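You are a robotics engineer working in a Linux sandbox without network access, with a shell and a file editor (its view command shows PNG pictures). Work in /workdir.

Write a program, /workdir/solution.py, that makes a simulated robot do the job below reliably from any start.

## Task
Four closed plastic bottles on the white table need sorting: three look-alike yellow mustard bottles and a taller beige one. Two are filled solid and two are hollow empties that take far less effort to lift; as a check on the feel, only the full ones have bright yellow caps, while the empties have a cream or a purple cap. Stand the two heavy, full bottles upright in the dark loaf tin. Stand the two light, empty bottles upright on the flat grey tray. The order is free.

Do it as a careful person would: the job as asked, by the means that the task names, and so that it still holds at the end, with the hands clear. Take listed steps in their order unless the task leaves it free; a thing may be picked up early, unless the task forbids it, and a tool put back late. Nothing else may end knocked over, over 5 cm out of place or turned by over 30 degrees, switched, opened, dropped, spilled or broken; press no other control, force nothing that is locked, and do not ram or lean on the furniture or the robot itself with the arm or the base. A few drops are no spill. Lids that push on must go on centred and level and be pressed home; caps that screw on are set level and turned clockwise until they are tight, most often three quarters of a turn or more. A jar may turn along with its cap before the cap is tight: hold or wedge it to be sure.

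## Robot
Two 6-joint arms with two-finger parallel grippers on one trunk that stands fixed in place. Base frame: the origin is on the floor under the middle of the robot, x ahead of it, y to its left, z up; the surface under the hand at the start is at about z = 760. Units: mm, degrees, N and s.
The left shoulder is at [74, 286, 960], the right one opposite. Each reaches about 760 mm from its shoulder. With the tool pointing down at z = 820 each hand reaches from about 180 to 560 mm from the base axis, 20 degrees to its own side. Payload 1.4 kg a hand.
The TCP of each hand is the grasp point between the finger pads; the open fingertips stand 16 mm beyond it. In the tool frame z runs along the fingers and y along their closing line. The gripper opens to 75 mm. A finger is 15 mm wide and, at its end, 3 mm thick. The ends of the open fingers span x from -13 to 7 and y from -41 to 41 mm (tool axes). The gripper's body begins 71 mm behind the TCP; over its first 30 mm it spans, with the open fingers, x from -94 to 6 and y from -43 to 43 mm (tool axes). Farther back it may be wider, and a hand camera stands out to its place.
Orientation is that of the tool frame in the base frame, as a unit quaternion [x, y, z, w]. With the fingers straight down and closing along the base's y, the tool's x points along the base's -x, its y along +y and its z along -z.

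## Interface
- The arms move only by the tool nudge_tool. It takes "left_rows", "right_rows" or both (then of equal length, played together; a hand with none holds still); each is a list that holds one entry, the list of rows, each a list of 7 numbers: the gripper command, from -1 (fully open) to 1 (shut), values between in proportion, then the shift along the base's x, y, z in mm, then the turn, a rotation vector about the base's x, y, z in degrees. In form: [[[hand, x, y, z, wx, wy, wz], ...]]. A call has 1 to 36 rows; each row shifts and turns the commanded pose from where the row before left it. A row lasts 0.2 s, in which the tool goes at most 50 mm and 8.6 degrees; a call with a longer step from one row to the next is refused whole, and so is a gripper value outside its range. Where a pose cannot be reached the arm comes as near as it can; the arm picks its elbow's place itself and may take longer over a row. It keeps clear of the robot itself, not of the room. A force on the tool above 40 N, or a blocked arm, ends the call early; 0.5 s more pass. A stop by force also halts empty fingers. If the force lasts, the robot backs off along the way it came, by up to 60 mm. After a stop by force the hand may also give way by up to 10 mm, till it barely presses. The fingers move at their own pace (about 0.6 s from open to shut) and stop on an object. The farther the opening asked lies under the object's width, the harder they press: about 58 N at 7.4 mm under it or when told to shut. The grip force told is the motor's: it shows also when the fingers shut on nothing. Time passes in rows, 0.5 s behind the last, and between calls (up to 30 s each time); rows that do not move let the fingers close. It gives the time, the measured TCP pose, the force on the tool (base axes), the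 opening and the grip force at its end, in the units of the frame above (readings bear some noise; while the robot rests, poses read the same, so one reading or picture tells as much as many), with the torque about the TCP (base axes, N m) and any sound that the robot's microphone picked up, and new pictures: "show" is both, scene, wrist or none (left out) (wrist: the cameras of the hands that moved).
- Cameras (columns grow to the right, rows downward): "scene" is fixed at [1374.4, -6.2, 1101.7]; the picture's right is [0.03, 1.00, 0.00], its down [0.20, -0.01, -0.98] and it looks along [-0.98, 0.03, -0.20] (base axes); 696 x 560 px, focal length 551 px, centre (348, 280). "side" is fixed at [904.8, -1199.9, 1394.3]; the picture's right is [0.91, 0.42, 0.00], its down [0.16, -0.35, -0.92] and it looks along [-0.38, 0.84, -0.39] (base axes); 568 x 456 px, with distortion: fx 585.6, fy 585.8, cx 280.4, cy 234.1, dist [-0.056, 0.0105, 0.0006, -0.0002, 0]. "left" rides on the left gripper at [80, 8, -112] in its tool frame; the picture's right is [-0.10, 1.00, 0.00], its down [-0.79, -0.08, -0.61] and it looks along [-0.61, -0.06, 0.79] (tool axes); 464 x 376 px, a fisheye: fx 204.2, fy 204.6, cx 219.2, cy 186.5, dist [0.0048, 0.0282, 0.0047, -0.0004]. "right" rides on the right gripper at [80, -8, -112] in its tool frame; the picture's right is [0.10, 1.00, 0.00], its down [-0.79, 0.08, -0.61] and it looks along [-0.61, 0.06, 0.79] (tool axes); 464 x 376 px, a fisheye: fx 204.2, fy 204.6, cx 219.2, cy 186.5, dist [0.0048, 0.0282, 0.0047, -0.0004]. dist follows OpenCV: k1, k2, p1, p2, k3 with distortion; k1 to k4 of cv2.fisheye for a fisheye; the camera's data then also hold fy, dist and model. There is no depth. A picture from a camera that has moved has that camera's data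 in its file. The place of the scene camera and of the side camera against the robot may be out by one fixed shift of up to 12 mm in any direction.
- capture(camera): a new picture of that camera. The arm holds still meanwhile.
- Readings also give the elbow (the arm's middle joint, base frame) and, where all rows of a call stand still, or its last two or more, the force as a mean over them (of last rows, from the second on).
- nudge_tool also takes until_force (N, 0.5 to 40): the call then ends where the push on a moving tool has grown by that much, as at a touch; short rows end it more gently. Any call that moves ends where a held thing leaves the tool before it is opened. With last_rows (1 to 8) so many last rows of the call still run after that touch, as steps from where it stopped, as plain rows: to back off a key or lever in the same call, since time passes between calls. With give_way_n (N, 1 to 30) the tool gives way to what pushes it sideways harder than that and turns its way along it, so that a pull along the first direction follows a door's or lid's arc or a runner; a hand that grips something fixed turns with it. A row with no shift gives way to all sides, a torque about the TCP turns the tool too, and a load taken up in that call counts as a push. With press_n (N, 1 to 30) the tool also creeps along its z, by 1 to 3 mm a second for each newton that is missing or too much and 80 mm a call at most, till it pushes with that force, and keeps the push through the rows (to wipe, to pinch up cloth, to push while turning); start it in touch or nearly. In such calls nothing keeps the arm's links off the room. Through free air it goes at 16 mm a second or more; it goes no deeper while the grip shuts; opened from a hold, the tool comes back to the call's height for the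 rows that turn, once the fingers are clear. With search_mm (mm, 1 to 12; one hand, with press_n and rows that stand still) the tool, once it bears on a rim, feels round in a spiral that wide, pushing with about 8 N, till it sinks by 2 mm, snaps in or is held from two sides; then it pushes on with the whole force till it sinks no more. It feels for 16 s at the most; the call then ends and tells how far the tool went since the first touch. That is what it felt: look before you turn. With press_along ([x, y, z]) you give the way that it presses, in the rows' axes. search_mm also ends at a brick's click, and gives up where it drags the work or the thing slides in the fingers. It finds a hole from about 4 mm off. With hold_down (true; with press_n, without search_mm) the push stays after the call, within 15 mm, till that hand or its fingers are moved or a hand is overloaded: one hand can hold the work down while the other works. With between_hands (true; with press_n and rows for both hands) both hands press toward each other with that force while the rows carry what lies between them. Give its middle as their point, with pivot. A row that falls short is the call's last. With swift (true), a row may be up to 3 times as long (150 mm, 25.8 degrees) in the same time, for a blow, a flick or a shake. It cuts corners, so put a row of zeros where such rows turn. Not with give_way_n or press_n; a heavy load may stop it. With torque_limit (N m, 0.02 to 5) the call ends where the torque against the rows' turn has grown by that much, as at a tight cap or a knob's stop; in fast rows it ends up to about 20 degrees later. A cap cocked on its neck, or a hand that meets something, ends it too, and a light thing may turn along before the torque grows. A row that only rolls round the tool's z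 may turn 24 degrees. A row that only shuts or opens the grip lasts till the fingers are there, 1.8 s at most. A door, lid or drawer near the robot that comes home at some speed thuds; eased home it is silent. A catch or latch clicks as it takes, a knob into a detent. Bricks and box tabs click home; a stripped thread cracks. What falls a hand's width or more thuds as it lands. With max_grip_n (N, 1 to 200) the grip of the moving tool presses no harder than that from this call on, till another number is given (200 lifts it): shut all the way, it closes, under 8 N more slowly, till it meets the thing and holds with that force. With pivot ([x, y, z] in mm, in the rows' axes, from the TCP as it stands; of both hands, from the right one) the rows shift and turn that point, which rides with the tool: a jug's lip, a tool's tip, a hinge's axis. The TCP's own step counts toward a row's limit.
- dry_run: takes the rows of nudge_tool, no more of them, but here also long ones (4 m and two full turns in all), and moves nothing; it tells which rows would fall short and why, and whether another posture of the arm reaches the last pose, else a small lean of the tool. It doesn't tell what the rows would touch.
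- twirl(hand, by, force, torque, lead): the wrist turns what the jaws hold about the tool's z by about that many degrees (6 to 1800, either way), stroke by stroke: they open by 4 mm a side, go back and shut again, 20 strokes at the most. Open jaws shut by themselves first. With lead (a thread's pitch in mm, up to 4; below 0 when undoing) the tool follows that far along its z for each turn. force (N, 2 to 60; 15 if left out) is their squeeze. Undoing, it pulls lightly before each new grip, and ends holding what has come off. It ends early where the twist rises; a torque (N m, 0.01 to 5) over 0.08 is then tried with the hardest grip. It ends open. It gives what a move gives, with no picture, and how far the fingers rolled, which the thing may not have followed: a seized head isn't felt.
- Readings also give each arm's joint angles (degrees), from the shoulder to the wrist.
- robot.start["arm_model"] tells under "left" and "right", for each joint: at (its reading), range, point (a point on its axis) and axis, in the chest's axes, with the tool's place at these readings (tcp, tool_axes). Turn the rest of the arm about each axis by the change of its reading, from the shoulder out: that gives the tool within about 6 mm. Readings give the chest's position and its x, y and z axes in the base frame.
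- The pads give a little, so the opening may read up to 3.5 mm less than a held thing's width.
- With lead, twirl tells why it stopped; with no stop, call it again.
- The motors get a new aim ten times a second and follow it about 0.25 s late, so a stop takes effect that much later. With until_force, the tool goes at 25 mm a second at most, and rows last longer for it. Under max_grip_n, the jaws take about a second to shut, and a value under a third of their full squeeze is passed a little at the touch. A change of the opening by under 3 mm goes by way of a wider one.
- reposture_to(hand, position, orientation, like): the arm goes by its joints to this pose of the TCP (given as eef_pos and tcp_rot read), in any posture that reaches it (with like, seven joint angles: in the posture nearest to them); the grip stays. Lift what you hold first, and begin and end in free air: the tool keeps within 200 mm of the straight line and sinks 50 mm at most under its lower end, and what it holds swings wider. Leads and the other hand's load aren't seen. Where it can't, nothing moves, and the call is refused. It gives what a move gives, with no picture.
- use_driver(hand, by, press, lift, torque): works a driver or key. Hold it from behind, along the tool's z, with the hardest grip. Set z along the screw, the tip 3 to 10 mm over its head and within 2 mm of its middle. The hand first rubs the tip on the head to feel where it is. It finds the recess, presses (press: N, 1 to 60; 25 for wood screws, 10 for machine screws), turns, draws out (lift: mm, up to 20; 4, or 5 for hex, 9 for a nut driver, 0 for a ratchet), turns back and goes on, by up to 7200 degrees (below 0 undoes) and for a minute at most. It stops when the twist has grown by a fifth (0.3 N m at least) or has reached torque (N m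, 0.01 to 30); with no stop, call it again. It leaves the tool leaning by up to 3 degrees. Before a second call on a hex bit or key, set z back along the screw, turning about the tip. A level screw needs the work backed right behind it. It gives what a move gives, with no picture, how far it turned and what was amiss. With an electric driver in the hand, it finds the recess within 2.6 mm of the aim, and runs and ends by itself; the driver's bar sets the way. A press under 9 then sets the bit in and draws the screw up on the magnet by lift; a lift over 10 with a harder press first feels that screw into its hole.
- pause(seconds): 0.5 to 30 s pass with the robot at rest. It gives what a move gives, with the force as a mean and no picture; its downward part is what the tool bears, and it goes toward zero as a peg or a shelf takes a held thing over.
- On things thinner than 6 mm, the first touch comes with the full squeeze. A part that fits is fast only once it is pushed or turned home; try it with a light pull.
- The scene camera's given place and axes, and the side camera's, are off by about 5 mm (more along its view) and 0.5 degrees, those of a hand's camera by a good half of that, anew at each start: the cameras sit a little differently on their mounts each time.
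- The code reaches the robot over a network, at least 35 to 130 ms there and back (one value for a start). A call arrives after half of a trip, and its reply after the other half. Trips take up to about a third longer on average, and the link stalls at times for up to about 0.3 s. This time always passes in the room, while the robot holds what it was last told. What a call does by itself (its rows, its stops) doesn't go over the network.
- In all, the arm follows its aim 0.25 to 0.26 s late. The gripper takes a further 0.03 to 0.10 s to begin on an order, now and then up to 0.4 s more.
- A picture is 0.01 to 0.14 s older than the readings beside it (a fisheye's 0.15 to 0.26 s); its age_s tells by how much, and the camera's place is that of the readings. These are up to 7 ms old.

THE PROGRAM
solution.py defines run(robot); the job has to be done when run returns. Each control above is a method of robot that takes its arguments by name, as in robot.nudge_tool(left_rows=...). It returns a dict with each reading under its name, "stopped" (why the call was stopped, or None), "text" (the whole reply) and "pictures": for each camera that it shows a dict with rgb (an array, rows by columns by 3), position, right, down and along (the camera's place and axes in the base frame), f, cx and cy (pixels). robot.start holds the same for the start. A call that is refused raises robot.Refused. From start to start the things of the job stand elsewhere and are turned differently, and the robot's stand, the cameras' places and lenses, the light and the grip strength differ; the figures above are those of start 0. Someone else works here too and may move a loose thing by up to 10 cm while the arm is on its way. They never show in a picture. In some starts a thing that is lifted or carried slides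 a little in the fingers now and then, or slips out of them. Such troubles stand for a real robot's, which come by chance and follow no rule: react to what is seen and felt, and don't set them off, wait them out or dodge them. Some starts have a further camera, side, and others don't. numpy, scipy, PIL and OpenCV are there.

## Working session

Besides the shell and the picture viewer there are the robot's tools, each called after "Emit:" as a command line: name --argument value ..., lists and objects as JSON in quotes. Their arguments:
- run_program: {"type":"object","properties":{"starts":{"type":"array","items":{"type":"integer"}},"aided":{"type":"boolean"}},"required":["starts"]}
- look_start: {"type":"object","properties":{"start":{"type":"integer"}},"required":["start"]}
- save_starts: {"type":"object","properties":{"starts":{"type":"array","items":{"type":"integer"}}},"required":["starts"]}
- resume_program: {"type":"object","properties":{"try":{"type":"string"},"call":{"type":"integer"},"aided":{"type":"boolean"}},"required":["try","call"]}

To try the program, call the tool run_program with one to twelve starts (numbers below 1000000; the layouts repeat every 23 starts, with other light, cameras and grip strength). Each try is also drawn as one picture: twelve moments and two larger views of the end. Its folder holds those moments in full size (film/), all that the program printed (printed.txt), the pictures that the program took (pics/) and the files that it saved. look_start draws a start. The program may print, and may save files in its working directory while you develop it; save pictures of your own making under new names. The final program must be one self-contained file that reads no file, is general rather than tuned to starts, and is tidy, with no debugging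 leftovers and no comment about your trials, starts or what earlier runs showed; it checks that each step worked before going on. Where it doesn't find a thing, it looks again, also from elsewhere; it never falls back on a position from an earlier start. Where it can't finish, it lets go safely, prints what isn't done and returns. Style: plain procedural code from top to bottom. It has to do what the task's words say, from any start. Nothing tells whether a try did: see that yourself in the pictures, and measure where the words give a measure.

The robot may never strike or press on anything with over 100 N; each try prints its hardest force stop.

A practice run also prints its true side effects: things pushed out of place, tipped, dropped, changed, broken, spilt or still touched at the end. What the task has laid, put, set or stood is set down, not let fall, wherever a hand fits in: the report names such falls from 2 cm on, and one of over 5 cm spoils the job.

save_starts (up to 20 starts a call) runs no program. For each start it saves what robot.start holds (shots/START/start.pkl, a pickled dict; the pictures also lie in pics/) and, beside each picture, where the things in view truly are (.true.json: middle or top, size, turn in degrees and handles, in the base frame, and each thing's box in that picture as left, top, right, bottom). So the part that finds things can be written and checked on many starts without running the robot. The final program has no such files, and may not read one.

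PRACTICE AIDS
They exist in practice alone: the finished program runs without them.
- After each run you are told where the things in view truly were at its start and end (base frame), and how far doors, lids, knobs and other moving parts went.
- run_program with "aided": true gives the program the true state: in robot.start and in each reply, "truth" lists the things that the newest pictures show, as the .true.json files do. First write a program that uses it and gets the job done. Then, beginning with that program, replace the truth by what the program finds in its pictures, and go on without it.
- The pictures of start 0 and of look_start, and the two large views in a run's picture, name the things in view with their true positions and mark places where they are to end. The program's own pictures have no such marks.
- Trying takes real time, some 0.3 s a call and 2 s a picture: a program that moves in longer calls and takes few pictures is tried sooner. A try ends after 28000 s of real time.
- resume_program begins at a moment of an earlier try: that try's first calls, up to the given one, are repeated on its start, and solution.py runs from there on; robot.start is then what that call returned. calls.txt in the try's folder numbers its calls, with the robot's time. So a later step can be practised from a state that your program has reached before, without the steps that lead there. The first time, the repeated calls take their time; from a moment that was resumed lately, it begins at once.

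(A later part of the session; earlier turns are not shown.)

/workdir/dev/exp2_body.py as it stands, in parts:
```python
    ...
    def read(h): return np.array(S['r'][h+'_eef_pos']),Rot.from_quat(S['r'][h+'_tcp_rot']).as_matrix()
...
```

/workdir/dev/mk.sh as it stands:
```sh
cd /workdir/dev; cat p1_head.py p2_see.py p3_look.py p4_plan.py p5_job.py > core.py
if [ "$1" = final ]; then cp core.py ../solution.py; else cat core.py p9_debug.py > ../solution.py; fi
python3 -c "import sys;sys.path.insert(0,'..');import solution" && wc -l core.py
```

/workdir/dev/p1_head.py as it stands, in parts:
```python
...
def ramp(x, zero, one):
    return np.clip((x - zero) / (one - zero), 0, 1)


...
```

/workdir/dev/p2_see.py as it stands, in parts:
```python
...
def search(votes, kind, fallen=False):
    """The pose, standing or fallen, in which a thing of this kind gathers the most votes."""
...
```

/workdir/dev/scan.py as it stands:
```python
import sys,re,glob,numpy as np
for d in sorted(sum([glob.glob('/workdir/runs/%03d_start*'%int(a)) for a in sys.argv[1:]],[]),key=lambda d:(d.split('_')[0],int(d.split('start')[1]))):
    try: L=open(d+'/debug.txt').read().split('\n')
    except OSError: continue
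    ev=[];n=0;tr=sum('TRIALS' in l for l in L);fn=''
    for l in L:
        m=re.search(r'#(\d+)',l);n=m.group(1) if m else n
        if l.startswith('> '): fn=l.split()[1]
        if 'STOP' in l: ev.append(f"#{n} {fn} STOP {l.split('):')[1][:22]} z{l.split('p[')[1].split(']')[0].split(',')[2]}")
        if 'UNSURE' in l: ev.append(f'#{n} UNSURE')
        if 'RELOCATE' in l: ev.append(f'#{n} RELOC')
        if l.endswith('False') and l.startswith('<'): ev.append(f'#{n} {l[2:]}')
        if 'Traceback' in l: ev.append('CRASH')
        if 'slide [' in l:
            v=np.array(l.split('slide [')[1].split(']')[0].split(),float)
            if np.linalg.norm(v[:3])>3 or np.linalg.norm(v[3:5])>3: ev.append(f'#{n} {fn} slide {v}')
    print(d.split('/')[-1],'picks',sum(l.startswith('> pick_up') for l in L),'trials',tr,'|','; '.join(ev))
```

```bash
cd /workdir/dev; sed -i 's/on_cap/on_bottle/g' t2[3-9].py; cat > patch1.py <<'E'
_cm=colour_maps
def colour_maps(image):
    maps=_cm(image)
    red, green, blue = cv2.split(cv2.GaussianBlur(image, (0, 0), 0.6))
    green, blue = green / (red + 0.01), blue / (red + 0.01)
    shaded=ramp(blue,0.42,0.3)*ramp(green,0.4,0.5)*ramp(red,0.04,0.07)
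    for k in ('yellow','cap'): maps[k]=np.maximum(maps[k],shaded)
    return maps
E
time python3 t29.py 14/9 14/14 14/17 14/1 14/205 14/22 | tail -40; 
```

```text
14/9 307 mustard True [-1.8 -3.4  2.1] 2.7 1 [ 2.4  0.1 -2.2 -0.1  1.5 -0.2] True 2s
14/9 312 mustard True [-2.5 -2.4  1.4] 2.5 1 [ 2.   0.2 -2.7 -0.2  1.6 -0.2] True 2s
14/9 317 mustard True [-1.9 -2.5  1. ] 2.5 0 [ 1.3  0.1 -1.5 -0.2  1.  -0.1] True 2s
14/14 156 mustard True [-1.5  1.8  3.8] 1.0 0 [ 0.4  0.2 -1.4 -0.   0.5  0.2] True 2s
14/14 161 mustard True [-1.8  1.8  4.1] 0.7 0 [ 0.7 -0.1 -1.5  0.3  0.7  0.3] True 2s
14/14 166 mustard True [-2.7  2.1  4.1] 0.7 0 [ 0.8  0.  -1.5  0.1  0.8  0.1] True 2s
14/14 171 mustard True [-2.5  2.2  4.3] 0.6 0 [ 1.  -0.  -1.7  0.1  0.9  0. ] True 2s
14/14 176 mustard True [-2.6  1.7  4.7] 0.6 0 [ 0.9 -0.1 -1.6  0.4  0.9  0.2] True 1s
14/14 185 mustard True [-1.7 -1.8  3.9] 0.9 1 [ 0.  -0.   4.8  0.1 -1.3  0.1] True 2s
14/14 217 mustard True [-2.2  1.9  4. ] 0.6 0 [ 0.5 -0.1 -1.8  0.3  0.7  0.3] True 2s
14/14 222 mustard True [-1.6  2.2  4.4] 0.5 0 [ 0.7  0.  -1.8  0.2  0.8  0.1] True 2s
14/14 227 mustard True [-1.2  2.1  4.7] 0.5 0 [ 0.7  0.  -1.9  0.1  0.9  0. ] True 2s
14/14 232 mustard True [-1.1  2.7  4.9] 0.5 0 [ 1.   0.1 -2.  -0.   1.1  0. ] True 2s
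14/14 237 mustard True [-1.6  1.9  4.8] 0.7 0 [ 1.2  0.1 -1.8 -0.1  1.2 -0. ] True 2s
14/14 242 mustard True [-2.2  1.6  4.9] 0.6 0 [ 0.8  0.1 -1.3 -0.   0.9  0. ] True 2s
14/14 251 mustard True [-2.1 -3.1  3.5] 2.0 2 [-0.3  0.2  6.2 -0.3 -2.  -0.1] True 3s
14/14 286 mustard True [-1.2  2.2  1.4] 2.2 0 [ 1.8 -0.3 -2.4  0.2  1.4 -0.1] True 2s
14/14 434 mustard True [-1.2 -1.9 -0.4] 1.7 0 [ 0.9 -0.6 -1.2 -0.2  0.5 -0.4] True 2s
14/17 130 mustard True [-3.1  0.6  2.6] 0.2 0 [ 0.1  0.  -0.7 -0.2  0.1 -0.3] True 2s
14/17 142 mustard True [-3.   0.6  3.2] 0.2 0 [ 0.3  0.3 -0.9 -0.6  0.4 -0.5] True 2s
14/17 147 mustard True [-2.6  0.   3.1] 0.1 0 [ 0.7  0.2 -0.9 -0.3  0.5 -0.3] True 2s
14/17 152 mustard True [-3.1  0.5  3.4] 0.3 0 [ 1.2  0.  -1.5 -0.2  1.  -0.2] True 2s
14/17 157 mustard True [-2.4  0.1  3.1] 1.2 1 [ 2.3  0.1 -2.8 -0.1  1.9 -0.1] True 2s
14/17 162 mustard True [-2.5 -0.2  2.3] 3.2 5 [ 5.1  0.1 -5.4 -0.   3.7 -0.1] True 2s
14/1 207 mustard True [-0.4 -0.8  3.3] 0.8 0 [ 1.3  0.1 -3.2  0.1  1.5  0.1] True 2s
14/1 217 mustard True [-0.3 -0.1  4.1] 1.0 0 [ 0.4 -0.  -1.1  0.1  0.6  0. ] True 2s
14/1 222 mustard True [-0.9 -0.3  4. ] 0.7 0 [ 1.2  0.  -1.9 -0.1  1.1 -0.1] True 2s
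14/1 227 mustard True [ 0.  -0.4  4.3] 1.1 0 [ 0.6 -0.1 -1.4  0.2  0.7 -0. ] True 2s
14/1 232 mustard True [ 0.1 -0.5  3.8] 2.1 2 [ 2.3  0.1 -3.2 -0.1  2.  -0. ] True 2s
14/205 198 None None [nan nan nan] 0.0 0 [0. 0. 0. 0. 0. 0.] False 8s
14/205 248 mustard True [-0.7  0.2  2.1] 0.4 1 [ 4.9 -0.2  1.5  0.4 -0.2  0.1] True 3s
14/22 76 tall False [-1.   3.2  2.3] 1.5 2 [ 0.   0.1 -0.4  0.   0.2  0.1] True 2s
14/22 81 tall False [-1.4  3.3  2.9] 2.1 3 [-0.1  0.1 -0.5  0.   0.1  0.1] True 1s
14/22 86 tall False [-0.6  4.1  2.1] 3.3 4 [-0.1  0.2  0.1  0.1 -0.   0.1] True 2s
14/22 91 tall False [-1.4  4.   2.5] 4.2 5 [-0.3  0.1  0.2 -0.1 -0.1  0. ] True 2s
14/22 96 tall False [-1.7  3.6  3.2] 5.3 6 [-0.4 -0.2  0.3 -0.1 -0.1 -0.1] True 2s
14/22 279 mustard True [ 0.1 -0.8 -0.1] 1.2 1 [11.9 -0.4  4.5  5.9 -1.1  2.8] True 3s
True mean [-1.1 -0.4  2. ] sd [0.9 1.5 1.7] max [3.1 5.  5.6]
False mean [-0.7  0.4  0. ] sd [0.7 1.5 1.3] max [2.1 4.1 3.2]
looks 302 slow 7 mean time 1.987092244704038
real	6m47.281s
user	11m59.475s
sys	0m22.830s
```

```bash
cd /workdir/dev; time PATCH=patch1.py python3 t29.py 14/9 14/14 14/17 14/1 14/205 14/22 | tail -40; 
```

```text
14/14 156 mustard True [-1.8  2.   3.5] 0.8 0 [ 0.5 -0.1 -1.5  0.1  0.6  0.1] True 2s
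14/14 161 mustard True [-2.1  2.   3.8] 0.7 0 [ 0.7 -0.1 -1.6  0.4  0.7  0.3] True 2s
14/14 166 mustard True [-2.9  2.2  3.9] 0.7 0 [ 0.8 -0.  -1.6  0.2  0.8  0.2] True 1s
14/14 171 mustard True [-2.6  2.3  4.1] 0.5 0 [ 1.  -0.1 -1.6  0.2  0.9  0.1] True 1s
14/14 176 mustard True [-2.7  1.6  4.4] 0.4 0 [ 0.9 -0.  -1.7  0.2  0.9  0.2] True 2s
14/14 185 mustard True [-1.9 -2.1  4.2] 1.0 1 [-0.1  0.   4.4 -0.  -1.4  0.1] True 2s
14/14 217 mustard True [-2.5  1.9  4. ] 0.4 0 [ 0.5 -0.1 -1.8  0.3  0.8  0.2] True 1s
14/14 222 mustard True [-1.9  2.1  4.3] 0.4 0 [ 0.6 -0.2 -1.7  0.5  0.7  0.3] True 1s
14/14 227 mustard True [-1.5  2.   4.7] 0.5 0 [ 0.8 -0.1 -2.   0.2  1.   0.2] True 2s
14/14 232 mustard True [-1.3  2.6  4.8] 0.5 0 [ 1.1 -0.  -2.1  0.2  1.2  0.2] True 2s
14/14 237 mustard True [-1.7  1.8  4.8] 0.8 0 [ 1.2  0.  -1.9  0.   1.2  0.1] True 1s
14/14 242 mustard True [-2.3  1.5  5. ] 0.6 0 [ 0.7  0.  -1.4  0.1  0.9  0.1] True 1s
14/14 251 mustard True [-2.1 -3.3  3.9] 2.2 2 [-0.5  0.2  5.9 -0.2 -2.   0. ] True 3s
14/14 434 mustard True [-1.3 -2.  -0.4] 1.8 0 [ 1.1 -0.6 -1.4 -0.2  0.6 -0.4] True 2s
14/17 130 mustard True [-3.5  0.5  3.6] 0.3 0 [ 0.   0.2 -1.  -0.5  0.1 -0.6] True 2s
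14/17 137 mustard True [-2.4  0.3  3.8] 0.3 0 [ 0.8  0.2 -1.6 -0.5  0.7 -0.6] True 2s
14/17 142 mustard True [-3.5  0.5  4.2] 0.3 0 [ 0.3  0.1 -0.8 -0.3  0.3 -0.4] True 2s
14/17 147 mustard True [-3.4 -0.4  4.7] 0.2 0 [ 0.6 -0.  -1.6 -0.2  0.7 -0.3] True 2s
14/17 152 mustard True [-4.   0.2  5. ] 0.4 0 [ 1.1  0.1 -1.5 -0.2  0.9 -0.2] True 2s
14/17 157 mustard True [-3.2 -0.3  4.6] 1.2 1 [ 2.3  0.  -2.6 -0.1  1.8 -0.1] True 2s
14/17 162 mustard True [-3.3 -0.7  3.9] 3.2 5 [ 5.   0.2 -5.5 -0.2  3.7 -0.1] True 2s
14/1 207 mustard True [-1.  -0.9  3.3] 0.7 0 [ 1.3  0.1 -3.1  0.2  1.4  0.2] True 2s
14/1 212 mustard True [-1.4 -1.1  4.2] 0.8 0 [ 0.2 -0.  -1.6  0.3  0.5  0.1] True 2s
14/1 217 mustard True [-1.5 -0.1  4.5] 0.8 0 [ 0.4 -0.1 -1.2  0.3  0.5  0.1] True 2s
14/1 222 mustard True [-2.1 -0.4  4.7] 0.6 0 [ 1.1 -0.1 -2.2  0.1  1.2  0.1] True 1s
14/1 227 mustard True [-1.2 -0.4  4.9] 0.9 0 [ 0.6 -0.1 -1.5  0.2  0.8 -0.1] True 2s
14/1 232 mustard True [-1.3 -0.6  4.7] 1.8 2 [ 2.1  0.  -3.3 -0.   1.9  0. ] True 2s
14/1 301 mustard True [-4.3  1.   2.8] 3.7 2 [ 0.7  0.5  0.9 -0.4 -0.2  0.2] True 10s
14/205 198 None None [nan nan nan] 0.0 0 [0. 0. 0. 0. 0. 0.] False 8s
14/205 248 mustard True [-1.   0.7  1. ] 1.9 1 [ 5.7 -0.9  4.2  0.5 -2.  -0.5] True 3s
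14/22 64 tall False [-1.1  3.4  2.4] 0.2 0 [-0.1 -0.1  0.8 -0.2 -0.1 -0.1] True 2s
14/22 76 tall False [-1.1  3.5  2.6] 1.5 2 [ 0.1  0.1 -0.4  0.   0.2  0.1] True 1s
14/22 81 tall False [-1.4  3.6  3.1] 2.1 3 [-0.1  0.1 -0.4  0.   0.1  0.1] True 1s
14/22 86 tall False [-0.6  4.3  2.3] 3.3 4 [-0.1  0.2  0.   0.1 -0.   0.1] True 1s
14/22 91 tall False [-1.4  4.2  2.6] 4.2 5 [-0.3 -0.   0.2 -0.1 -0.1 -0. ] True 1s
14/22 96 tall False [-1.7  3.9  3.4] 5.3 6 [-0.4 -0.2  0.3 -0.1 -0.1 -0.1] True 1s
14/22 279 mustard True [ 0.1 -1.3 -1.1] 1.4 1 [12.8 -0.6  5.5  6.  -1.4  2.8] True 3s
True mean [-1.3 -0.3  2. ] sd [1.  1.4 1.8] max [4.3 5.1 5. ]
False mean [-0.7  0.5  0.1] sd [0.7 1.6 1.4] max [2.1 4.3 3.4]
looks 302 slow 15 mean time 2.1171938709865343
real	7m32.061s
user	12m38.879s
sys	0m22.561s
```

```bash
cd /workdir/dev; sh mk.sh
```

```text
1202 core.py
```

Emit:
run_program --starts '[9,14,22,4,5,6,7,11,12,13,15,16]' --aided true

```text
start 9: the program ran to its end; ended at 493 s after 281 calls; force stops 0; side effects: none; picture: runs/015_start9/film.png
truly, at the start (base frame, mm): cleanser bottle middle [470.0, 10.0, 881.0], turned -147.0 degrees; object tray middle [613.0, -245.0, 771.0], turned -95.0 degrees; mild mustard bottle middle [527.0, 209.0, 840.0], turned -141.0 degrees; loaf tin top [417.0, 435.0, 764.0], turned -76.0 degrees; mustard bottle middle [661.0, 344.0, 840.0], turned -16.0 degrees; honey mustard bottle middle [706.0, 115.0, 840.0], turned -63.0 degrees; cleanser cap middle [470.0, 10.0, 995.0], turned -147.0 degrees; nozzle cap middle [527.0, 209.0, 929.0], turned -141.0 degrees; loaf tin middle [417.0, 435.0, 795.0], turned -76.0 degrees; nozzle cap middle [706.0, 115.0, 929.0], turned -63.0 degrees; nozzle cap middle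 [661.0, 344.0, 929.0], turned -16.0 degrees
truly, at the end (base frame, mm): cleanser bottle middle [625.0, -328.0, 885.0], turned 176.0 degrees; object tray middle [613.0, -245.0, 771.0], turned -95.0 degrees; mild mustard bottle middle [408.0, 492.0, 844.0], turned -107.0 degrees; loaf tin top [417.0, 435.0, 764.0], turned -76.0 degrees; mustard bottle middle [430.0, 394.0, 844.0], turned 79.0 degrees; honey mustard bottle middle [576.0, -171.0, 844.0], turned -95.0 degrees; nozzle cap middle [430.0, 394.0, 933.0], turned 79.0 degrees; nozzle cap middle [408.0, 492.0, 933.0], turned -107.0 degrees; cleanser cap middle [625.0, -328.0, 999.0], turned 176.0 degrees; nozzle cap middle [576.0, -171.0, 933.0], turned -95.0 degrees; loaf tin middle [417.0, 435.0, 795.0], turned -76.0 degrees
truly, parts that move: kitchen scale tare button slides from 0 (shut) to 2 (open) mm: -0 at the start, -0 to -0 on the way, -0 at the end

start 14: the program ran to its end; ended at 476 s after 301 calls; force stops 0; side effects: none; picture: runs/015_start14/film.png
truly, at the start (base frame, mm): cleanser bottle middle [432.0, -81.0, 881.0], turned -154.0 degrees; object tray middle [522.0, -435.0, 771.0], turned 82.0 degrees; mild mustard bottle middle [386.0, 58.0, 840.0], turned 61.0 degrees; mustard bottle middle [616.0, 172.0, 840.0], turned -27.0 degrees; honey mustard bottle middle [750.0, -82.0, 840.0], turned 21.0 degrees; nozzle cap middle [386.0, 58.0, 929.0], turned 61.0 degrees; cleanser cap middle [432.0, -81.0, 995.0], turned -154.0 degrees; nozzle cap middle [616.0, 172.0, 929.0], turned -27.0 degrees
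truly, at the end (base frame, mm): cleanser bottle middle [528.0, -517.0, 885.0], turned 173.0 degrees; object tray middle [522.0, -435.0, 771.0], turned 82.0 degrees; mild mustard bottle middle [524.0, 320.0, 844.0], turned -118.0 degrees; loaf tin top [533.0, 375.0, 764.0], turned 90.0 degrees; mustard bottle middle [535.0, 428.0, 844.0], turned 54.0 degrees; honey mustard bottle middle [551.0, -377.0, 844.0], turned -49.0 degrees; cleanser cap middle [528.0, -517.0, 999.0], turned 173.0 degrees; nozzle cap middle [524.0, 320.0, 933.0], turned -118.0 degrees; nozzle cap middle [535.0, 428.0, 933.0], turned 54.0 degrees; nozzle cap middle [551.0, -377.0, 933.0], turned -49.0 degrees; loaf tin middle [533.0, 375.0, 795.0], turned 90.0 degrees

start 22: the program ran to its end; ended at 554 s after 346 calls; force stops 0; side effects: none; picture: runs/015_start22/film.png
truly, at the start (base frame, mm): cleanser bottle middle [461.0, 48.0, 881.0], turned 148.0 degrees; object tray middle [633.0, -242.0, 771.0], turned 176.0 degrees; mild mustard bottle middle [547.0, 151.0, 840.0], turned 176.0 degrees; loaf tin top [667.0, 423.0, 764.0], turned -92.0 degrees; mustard bottle middle [478.0, 259.0, 840.0], turned -128.0 degrees; honey mustard bottle middle [624.0, 14.0, 840.0], turned 3.0 degrees; cleanser cap middle [461.0, 48.0, 995.0], turned 148.0 degrees; nozzle cap middle [478.0, 259.0, 929.0], turned -128.0 degrees; nozzle cap middle [547.0, 151.0, 929.0], turned 176.0 degrees; nozzle cap middle [624.0, 14.0, 929.0], turned 3.0 degrees
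truly, at the end (base frame, mm): cleanser bottle middle [714.0, -267.0, 885.0], turned 101.0 degrees; object tray middle [633.0, -242.0, 771.0], turned 176.0 degrees; mild mustard bottle middle [665.0, 369.0, 844.0], turned -124.0 degrees; mustard bottle middle [661.0, 471.0, 844.0], turned -102.0 degrees; honey mustard bottle middle [577.0, -225.0, 844.0], turned 59.0 degrees; nozzle cap middle [577.0, -225.0, 933.0], turned 59.0 degrees; nozzle cap middle [665.0, 369.0, 933.0], turned -124.0 degrees; nozzle cap middle [661.0, 471.0, 933.0], turned -102.0 degrees; cleanser cap middle [714.0, -267.0, 999.0], turned 101.0 degrees
truly, parts that move: scale power button slides from 0 (shut) to 2 (open) mm: -0 at the start, -0 to -0 on the way, -0 at the end; kitchen scale tare button slides from 0 (shut) to 2 (open) mm: -0 at the start, -0 to -0 on the way, -0 at the end
A bottle has slipped out of the left hand.

start 4: the program ran to its end; ended at 467 s after 308 calls; force stops 0; side effects: none; picture: runs/015_start4/film.png
truly, at the start (base frame, mm): cleanser bottle middle [590.0, -226.0, 881.0], turned -15.0 degrees; object tray middle [546.0, -462.0, 771.0], turned -176.0 degrees; mild mustard bottle middle [408.0, -17.0, 840.0], turned -151.0 degrees; loaf tin top [445.0, 233.0, 764.0], turned 89.0 degrees; mustard bottle middle [542.0, 12.0, 840.0], turned -178.0 degrees; honey mustard bottle middle [679.0, 13.0, 840.0], turned 45.0 degrees; nozzle cap middle [408.0, -17.0, 929.0], turned -151.0 degrees; cleanser cap middle [590.0, -226.0, 995.0], turned -15.0 degrees; nozzle cap middle [542.0, 12.0, 929.0], turned -178.0 degrees; loaf tin middle [445.0, 233.0, 795.0], turned 89.0 degrees; nozzle cap middle [679.0, 13.0, 929.0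], turned 45.0 degrees
truly, at the end (base frame, mm): cleanser bottle middle [621.0, -483.0, 885.0], turned -50.0 degrees; object tray middle [546.0, -462.0, 771.0], turned -176.0 degrees; mild mustard bottle middle [449.0, 283.0, 844.0], turned 119.0 degrees; loaf tin top [445.0, 233.0, 764.0], turned 89.0 degrees; mustard bottle middle [444.0, 179.0, 844.0], turned -126.0 degrees; honey mustard bottle middle [479.0, -478.0, 844.0], turned -76.0 degrees; nozzle cap middle [449.0, 283.0, 933.0], turned 119.0 degrees; nozzle cap middle [479.0, -478.0, 933.0], turned -76.0 degrees; nozzle cap middle [444.0, 179.0, 933.0], turned -126.0 degrees; cleanser cap middle [621.0, -483.0, 999.0], turned -50.0 degrees; loaf tin middle [445.0, 233.0, 795.0], turned 89.0 degrees
truly, parts that move: scale power button slides from 0 (shut) to 2 (open) mm: -0 at the start, -0 to -0 on the way, -0 at the end; kitchen scale tare button slides from 0 (shut) to 2 (open) mm: -0 at the start, -0 to -0 on the way, -0 at the end

start 5: the program ran to its end; ended at 479 s after 312 calls; force stops 0; side effects: none; picture: runs/015_start5/film.png
truly, at the start (base frame, mm): cleanser bottle middle [487.0, 192.0, 881.0], turned 163.0 degrees; object tray middle [474.0, -182.0, 771.0], turned 4.0 degrees; mild mustard bottle middle [376.0, 389.0, 840.0], turned 75.0 degrees; loaf tin top [466.0, 588.0, 764.0], turned 29.0 degrees; mustard bottle middle [493.0, 406.0, 840.0], turned -6.0 degrees; honey mustard bottle middle [681.0, 332.0, 840.0], turned -40.0 degrees; nozzle cap middle [376.0, 389.0, 929.0], turned 75.0 degrees; cleanser cap middle [487.0, 192.0, 995.0], turned 163.0 degrees; nozzle cap middle [493.0, 406.0, 929.0], turned -6.0 degrees; nozzle cap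 middle [681.0, 332.0, 929.0], turned -40.0 degrees; loaf tin middle [466.0, 588.0, 795.0], turned 29.0 degrees
truly, at the end (base frame, mm): cleanser bottle middle [563.0, -200.0, 885.0], turned 93.0 degrees; object tray middle [474.0, -182.0, 771.0], turned 4.0 degrees; mild mustard bottle middle [510.0, 623.0, 844.0], turned 30.0 degrees; loaf tin top [466.0, 588.0, 764.0], turned 29.0 degrees; mustard bottle middle [428.0, 563.0, 844.0], turned 36.0 degrees; honey mustard bottle middle [409.0, -186.0, 844.0], turned -77.0 degrees; nozzle cap middle [428.0, 563.0, 933.0], turned 36.0 degrees; nozzle cap middle [409.0, -186.0, 933.0], turned -77.0 degrees; cleanser cap middle [563.0, -200.0, 999.0], turned 93.0 degrees; nozzle cap middle [510.0, 623.0, 933.0], turned 30.0 degrees; loaf tin middle [466.0, 588.0, 795.0], turned 29.0 degrees
truly, parts that move: scale power button slides from 0 (shut) to 2 (open) mm: -0 at the start, -0 to -0 on the way, -0 at the end; kitchen scale tare button slides from 0 (shut) to 2 (open) mm: -0 at the start, -0 to -0 on the way, -0 at the end

start 6: the program ran to its end; ended at 481 s after 328 calls; force stops 0; side effects: none; picture: runs/015_start6/film.png
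truly, at the start (base frame, mm): cleanser bottle middle [542.0, 90.0, 881.0], turned 159.0 degrees; object tray middle [636.0, -195.0, 771.0], turned 74.0 degrees; mild mustard bottle middle [434.0, 216.0, 840.0], turned 109.0 degrees; loaf tin top [602.0, 455.0, 764.0], turned 15.0 degrees; mustard bottle middle [629.0, 215.0, 840.0], turned -65.0 degrees; honey mustard bottle middle [733.0, 179.0, 840.0], turned -64.0 degrees; nozzle cap middle [434.0, 216.0, 929.0], turned 109.0 degrees; cleanser cap middle [542.0, 90.0, 995.0], turned 159.0 degrees; nozzle cap middle [629.0, 215.0, 929.0], turned -65.0 degrees
truly, at the end (base frame, mm): cleanser bottle middle [632.0, -275.0, 885.0], turned 148.0 degrees; object tray middle [636.0, -195.0, 771.0], turned 74.0 degrees; mild mustard bottle middle [661.0, 463.0, 844.0], turned -163.0 degrees; loaf tin top [602.0, 455.0, 764.0], turned 15.0 degrees; mustard bottle middle [565.0, 447.0, 844.0], turned 10.0 degrees; honey mustard bottle middle [612.0, -114.0, 844.0], turned -104.0 degrees; nozzle cap middle [565.0, 447.0, 933.0], turned 10.0 degrees; cleanser cap middle [632.0, -275.0, 999.0], turned 148.0 degrees; nozzle cap middle [661.0, 463.0, 933.0], turned -163.0 degrees; nozzle cap middle [612.0, -114.0, 933.0], turned -104.0 degrees; loaf tin middle [602.0, 455.0, 795.0], turned 15.0 degrees
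truly, parts that move: scale power button slides from 0 (shut) to 2 (open) mm: -0 at the start, -0 to -0 on the way, -0 at the end; kitchen scale tare button slides from 0 (shut) to 2 (open) mm: -0 at the start, -0 to -0 on the way, -0 at the end

start 7: the program ran to its end; ended at 488 s after 314 calls; force stops 0; side effects: none; picture: runs/015_start7/film.png
truly, at the start (base frame, mm): cleanser bottle middle [529.0, 57.0, 881.0], turned -51.0 degrees; object tray middle [574.0, -159.0, 771.0], turned 3.0 degrees; mild mustard bottle middle [482.0, 180.0, 840.0], turned 18.0 degrees; loaf tin top [452.0, 521.0, 764.0], turned -5.0 degrees; mustard bottle middle [650.0, 277.0, 840.0], turned -99.0 degrees; honey mustard bottle middle [734.0, 152.0, 840.0], turned 59.0 degrees; nozzle cap middle [482.0, 180.0, 929.0], turned 18.0 degrees; cleanser cap middle [529.0, 57.0, 995.0], turned -51.0 degrees; nozzle cap middle [650.0, 277.0, 929.0], turned -99.0 degrees; loaf tin middle [452.0, 521.0, 795.0], turned -5.0 degrees
truly, at the end (base frame, mm): cleanser bottle middle [656.0, -169.0, 885.0], turned -86.0 degrees; object tray middle [574.0, -159.0, 771.0], turned 3.0 degrees; mild mustard bottle middle [509.0, 515.0, 844.0], turned 25.0 degrees; loaf tin top [452.0, 521.0, 764.0], turned -5.0 degrees; mustard bottle middle [403.0, 533.0, 844.0], turned -11.0 degrees; honey mustard bottle middle [509.0, -147.0, 844.0], turned 55.0 degrees; nozzle cap middle [403.0, 533.0, 933.0], turned -11.0 degrees; nozzle cap middle [509.0, 515.0, 933.0], turned 25.0 degrees; nozzle cap middle [509.0, -147.0, 933.0], turned 55.0 degrees; cleanser cap middle [656.0, -169.0, 999.0], turned -86.0 degrees; loaf tin middle [452.0, 521.0, 795.0], turned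 -5.0 degrees
truly, parts that move: kitchen scale tare button slides from 0 (shut) to 2 (open) mm: -0 at the start, -0 to -0 on the way, -0 at the end

start 11: the program ran to its end; ended at 432 s after 269 calls; force stops 0; side effects: none; picture: runs/015_start11/film.png
truly, at the start (base frame, mm): cleanser bottle middle [436.0, 93.0, 881.0], turned -170.0 degrees; object tray middle [574.0, -147.0, 771.0], turned -4.0 degrees; mild mustard bottle middle [441.0, 210.0, 840.0], turned 83.0 degrees; loaf tin top [461.0, 443.0, 764.0], turned 154.0 degrees; mustard bottle middle [534.0, 259.0, 840.0], turned 104.0 degrees; honey mustard bottle middle [627.0, 139.0, 840.0], turned 52.0 degrees; cleanser cap middle [436.0, 93.0, 995.0], turned -170.0 degrees; nozzle cap middle [441.0, 210.0, 929.0], turned 83.0 degrees; nozzle cap middle [534.0, 259.0, 929.0], turned 104.0 degrees; nozzle cap middle [627.0, 139.0, 929.0], turned 52.0 degrees; loaf tin middle [461.0, 443.0, 795.0], turned 154.0 degrees
truly, at the end (base frame, mm): cleanser bottle middle [640.0, -194.0, 885.0], turned 171.0 degrees; object tray middle [574.0, -147.0, 771.0], turned -4.0 degrees; mild mustard bottle middle [512.0, 421.0, 844.0], turned 123.0 degrees; loaf tin top [461.0, 443.0, 764.0], turned 154.0 degrees; mustard bottle middle [419.0, 465.0, 844.0], turned 129.0 degrees; honey mustard bottle middle [501.0, -89.0, 844.0], turned -7.0 degrees; nozzle cap middle [419.0, 465.0, 933.0], turned 129.0 degrees; nozzle cap middle [512.0, 421.0, 933.0], turned 123.0 degrees; cleanser cap middle [640.0, -194.0, 999.0], turned 171.0 degrees; loaf tin middle [461.0, 443.0, 795.0], turned 154.0 degrees; nozzle cap middle [501.0, -89.0, 933.0], turned -7.0 degrees
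truly, parts that move: kitchen scale tare button slides from 0 (shut) to 2 (open) mm: -0 at the start, -0 to -0 on the way, -0 at the end; scale power button slides from 0 (shut) to 2 (open) mm: -0 at the start, -0 to -0 on the way, -0 at the end

start 12: the program ran to its end; ended at 454 s after 281 calls; force stops 0; side effects: none; picture: runs/015_start12/film.png
truly, at the start (base frame, mm): cleanser bottle middle [448.0, 99.0, 881.0], turned 13.0 degrees; object tray middle [498.0, -125.0, 771.0], turned 179.0 degrees; mild mustard bottle middle [342.0, 361.0, 840.0], turned 11.0 degrees; loaf tin top [461.0, 488.0, 764.0], turned -2.0 degrees; mustard bottle middle [498.0, 219.0, 840.0], turned -97.0 degrees; honey mustard bottle middle [711.0, 96.0, 840.0], turned -126.0 degrees; nozzle cap middle [342.0, 361.0, 929.0], turned 11.0 degrees; nozzle cap middle [498.0, 219.0, 929.0], turned -97.0 degrees; cleanser cap middle [448.0, 99.0, 995.0], turned 13.0 degrees; loaf tin middle [461.0, 488.0, 795.0], turned -2.0 degrees
truly, at the end (base frame, mm): cleanser bottle middle [566.0, -171.0, 885.0], turned -2.0 degrees; object tray middle [498.0, -125.0, 771.0], turned 179.0 degrees; mild mustard bottle middle [519.0, 484.0, 844.0], turned 29.0 degrees; loaf tin top [461.0, 488.0, 764.0], turned -1.0 degrees; mustard bottle middle [413.0, 491.0, 844.0], turned -157.0 degrees; honey mustard bottle middle [430.0, -109.0, 844.0], turned -117.0 degrees; nozzle cap middle [413.0, 491.0, 933.0], turned -157.0 degrees; nozzle cap middle [519.0, 484.0, 933.0], turned 29.0 degrees; cleanser cap middle [566.0, -171.0, 999.0], turned -2.0 degrees; nozzle cap middle [430.0, -109.0, 933.0], turned -117.0 degrees; loaf tin middle [461.0, 488.0, 795.0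], turned -1.0 degrees
truly, parts that move: scale power button slides from 0 (shut) to 2 (open) mm: -0 at the start, -0 to -0 on the way, -0 at the end

start 13: the program ran to its end; ended at 567 s after 354 calls; force stops 0; side effects: none; picture: runs/015_start13/film.png
truly, at the start (base frame, mm): cleanser bottle middle [517.0, 73.0, 881.0], turned -106.0 degrees; object tray middle [455.0, -202.0, 771.0], turned -78.0 degrees; mild mustard bottle middle [424.0, 155.0, 840.0], turned 105.0 degrees; loaf tin top [518.0, 573.0, 764.0], turned 140.0 degrees; mustard bottle middle [570.0, 227.0, 840.0], turned -59.0 degrees; honey mustard bottle middle [669.0, 138.0, 840.0], turned 75.0 degrees; nozzle cap middle [424.0, 155.0, 929.0], turned 105.0 degrees; cleanser cap middle [517.0, 73.0, 995.0], turned -106.0 degrees; nozzle cap middle [570.0, 227.0, 929.0], turned -59.0 degrees; nozzle cap middle [669.0, 138.0, 929.0], turned 75.0 degrees; loaf tin middle [518.0, 573.0, 795.0], turned 140.0 degrees
truly, at the end (base frame, mm): cleanser bottle middle [495.0, -280.0, 885.0], turned -169.0 degrees; object tray middle [455.0, -202.0, 771.0], turned -78.0 degrees; mild mustard bottle middle [561.0, 538.0, 844.0], turned 176.0 degrees; loaf tin top [518.0, 573.0, 764.0], turned 140.0 degrees; mustard bottle middle [481.0, 603.0, 844.0], turned -11.0 degrees; honey mustard bottle middle [440.0, -142.0, 844.0], turned 25.0 degrees; cleanser cap middle [495.0, -280.0, 999.0], turned -169.0 degrees; nozzle cap middle [561.0, 538.0, 933.0], turned 176.0 degrees; nozzle cap middle [481.0, 603.0, 933.0], turned -11.0 degrees; nozzle cap middle [440.0, -142.0, 933.0], turned 25.0 degrees; loaf tin middle [518.0, 573.0, 795.0], turned 140.0 degrees
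truly, parts that move: scale power button slides from 0 (shut) to 2 (open) mm: -0 at the start, -0 to -0 on the way, -0 at the end; kitchen scale tare button slides from 0 (shut) to 2 (open) mm: -0 at the start, -0 to -0 on the way, -0 at the end

start 15: the program ran to its end; ended at 505 s after 307 calls; force stops 0; side effects: loaf tin was pushed out of place; picture: runs/015_start15/film.png
truly, at the start (base frame, mm): cleanser bottle middle [515.0, 25.0, 881.0], turned 129.0 degrees; object tray middle [437.0, -292.0, 771.0], turned -100.0 degrees; mild mustard bottle middle [395.0, 63.0, 840.0], turned 15.0 degrees; loaf tin top [570.0, 323.0, 764.0], turned 2.0 degrees; mustard bottle middle [579.0, 185.0, 840.0], turned 51.0 degrees; honey mustard bottle middle [614.0, 38.0, 840.0], turned -85.0 degrees; nozzle cap middle [395.0, 63.0, 929.0], turned 15.0 degrees; cleanser cap middle [515.0, 25.0, 995.0], turned 129.0 degrees; nozzle cap middle [579.0, 185.0, 929.0], turned 51.0 degrees; nozzle cap middle [614.0, 38.0, 929.0], turned -85.0 degrees; loaf tin middle [570.0, 323.0, 795.0], turned 2.0 degrees
truly, at the end (base frame, mm): cleanser bottle middle [473.0, -370.0, 885.0], turned 81.0 degrees; object tray middle [437.0, -292.0, 771.0], turned -100.0 degrees; mild mustard bottle middle [620.0, 371.0, 844.0], turned -37.0 degrees; loaf tin top [569.0, 386.0, 764.0], turned -29.0 degrees; mustard bottle middle [525.0, 403.0, 844.0], turned -16.0 degrees; honey mustard bottle middle [435.0, -220.0, 844.0], turned -165.0 degrees; cleanser cap middle [473.0, -370.0, 999.0], turned 81.0 degrees; nozzle cap middle [525.0, 403.0, 933.0], turned -16.0 degrees; nozzle cap middle [435.0, -220.0, 933.0], turned -165.0 degrees; nozzle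 cap middle [620.0, 371.0, 933.0], turned -37.0 degrees; loaf tin middle [569.0, 386.0, 795.0], turned -29.0 degrees
truly, parts that move: scale power button slides from 0 (shut) to 2 (open) mm: -0 at the start, -0 to -0 on the way, -0 at the end; kitchen scale tare button slides from 0 (shut) to 2 (open) mm: -0 at the start, -0 to -0 on the way, -0 at the end

start 16: the program ran to its end; ended at 499 s after 300 calls; force stops 0; side effects: none; picture: runs/015_start16/film.png
truly, at the start (base frame, mm): cleanser bottle middle [477.0, 60.0, 881.0], turned 130.0 degrees; object tray middle [564.0, -253.0, 771.0], turned -11.0 degrees; mild mustard bottle middle [461.0, 186.0, 840.0], turned -78.0 degrees; loaf tin top [423.0, 489.0, 764.0], turned -167.0 degrees; mustard bottle middle [625.0, 160.0, 840.0], turned 6.0 degrees; honey mustard bottle middle [625.0, -35.0, 840.0], turned 174.0 degrees; nozzle cap middle [461.0, 186.0, 929.0], turned -78.0 degrees; cleanser cap middle [477.0, 60.0, 995.0], turned 130.0 degrees; nozzle cap middle [625.0, 160.0, 929.0], turned 6.0 degrees; nozzle cap middle [625.0, -35.0, 929.0], turned 174.0 degrees; loaf tin middle [423.0, 489.0, 795.0], turned -167.0 degrees
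truly, at the end (base frame, mm): cleanser bottle middle [641.0, -290.0, 885.0], turned 78.0 degrees; object tray middle [564.0, -253.0, 771.0], turned -11.0 degrees; mild mustard bottle middle [477.0, 502.0, 844.0], turned 41.0 degrees; loaf tin top [423.0, 489.0, 764.0], turned -167.0 degrees; mustard bottle middle [379.0, 474.0, 844.0], turned -6.0 degrees; honey mustard bottle middle [505.0, -235.0, 844.0], turned -116.0 degrees; nozzle cap middle [379.0, 474.0, 933.0], turned -6.0 degrees; nozzle cap middle [477.0, 502.0, 933.0], turned 41.0 degrees; nozzle cap middle [505.0, -235.0, 933.0], turned -116.0 degrees; cleanser cap middle [641.0, -290.0, 999.0], turned 78.0 degrees; loaf tin middle [423.0, 489.0, 795.0], turned -167.0 degrees
truly, parts that move: scale power button slides from 0 (shut) to 2 (open) mm: -0 at the start, -0 to -0 on the way, -0 at the end; kitchen scale tare button slides from 0 (shut) to 2 (open) mm: -0 at the start, -0 to -0 on the way, -0 at the end
```

```bash
cd /workdir/dev; cat > show.py <<'E'
import re,sys,glob
r,s=sys.argv[1].split('/');a,b=int(sys.argv[2]),int(sys.argv[3]);n=0
for l in open('/workdir/runs/%03d_start%s/debug.txt'%(int(r),s)).read().split('\n'):
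    m=re.search(r'#(\d+)',l);n=int(m.group(1)) if m else n
    if a<=n<=b: print(l[:230])
E
python3 scan.py 15; grep -o "look #[0-9]*\|loaf([^)]*)" ../runs/015_start15/debug.txt | paste - - | awk '{if($3!=p)print; p=$3}'
```

```text
015_start4 picks 4 trials 0 | 
015_start5 picks 4 trials 0 | #153 set_down slide [ 1.4  0.1 -2.8  0.3  1.5  0.4]; #216 home_in slide [ 3.3  0.5 -1.5 -0.4  1.4 -0.1]
015_start6 picks 4 trials 1 | #74 set_down slide [ 2.7  0.1 -4.4 -0.1  2.3 -0.1]; #215 deliver slide [-3.1  0.2  0.   0.2 -0.5 -0.2]
015_start7 picks 4 trials 0 | 
015_start9 picks 4 trials 6 | #49 home_in slide [ 5.4  0.3 12.1 -1.2 -1.7 -0.8]; #56 home_in slide [ 2.2  0.5 -2.2 -0.5  0.8 -0.1]; #203 home_in slide [ 2.2  0.2 -3.1  0.1  1.8  0.3]; #215 set_down slide [ 2.1 -0.1 -3.1  0.2  1.8  0.1]
015_start11 picks 4 trials 2 | #9 RELOC
015_start12 picks 4 trials 5 | 
015_start13 picks 6 trials 5 | #9 RELOC; #17 home_in STOP  the arm was blocked;  z 1086.7; #17 home_in False; #66 home_in slide [ 1.3  0.5 -4.2 -0.   1.3 -0.2]; #143 home_in STOP  the arm was blocked;  z 1037.0; #143 home_in False; #185 heft STOP  the arm was blocked;  z 1073.9; #304 RELOC; #308 home_in slide [ 3.9 -2.7  4.1  0.2 -1.3 -2.6]
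015_start14 picks 4 trials 0 | #289 set_down slide [ 2.7  0.8 -1.9 -0.2  1.4  0.3]
015_start15 picks 4 trials 4 | #43 RELOC; #47 home_in slide [ 0.3  0.4 -2.  -3.7  0.3 -3.7]; #118 home_in slide [ 8.4  4.   7.5 -2.5 -0.2 -0.6]; #247 lift False; #247 RELOC; #251 deliver slide [44.7  4.4  5.6  0.9  2.6  2. ]; #256 home_in False; #258 RELOC; #282 home_in slide [ 1.5  0.3 -2.9  0.3  1.2  0.3]
015_start16 picks 4 trials 4 | #273 home_in slide [ 3.1  1.  -3.7 -0.2  2.3  0.5]; #286 set_down slide [ 1.5  0.3 -2.7 -0.   1.4  0.1]
015_start22 picks 5 trials 1 | #115 home_in slide [-0.4  0.3 -3.  -0.3  1.1  0.2]; #174 travel STOP  the held thing left t z 1038.0; #174 travel False; #176 RELOC
look #12	loaf([570,323,795],2,0)
look #262	loaf([569,386,795],-29,0)
```

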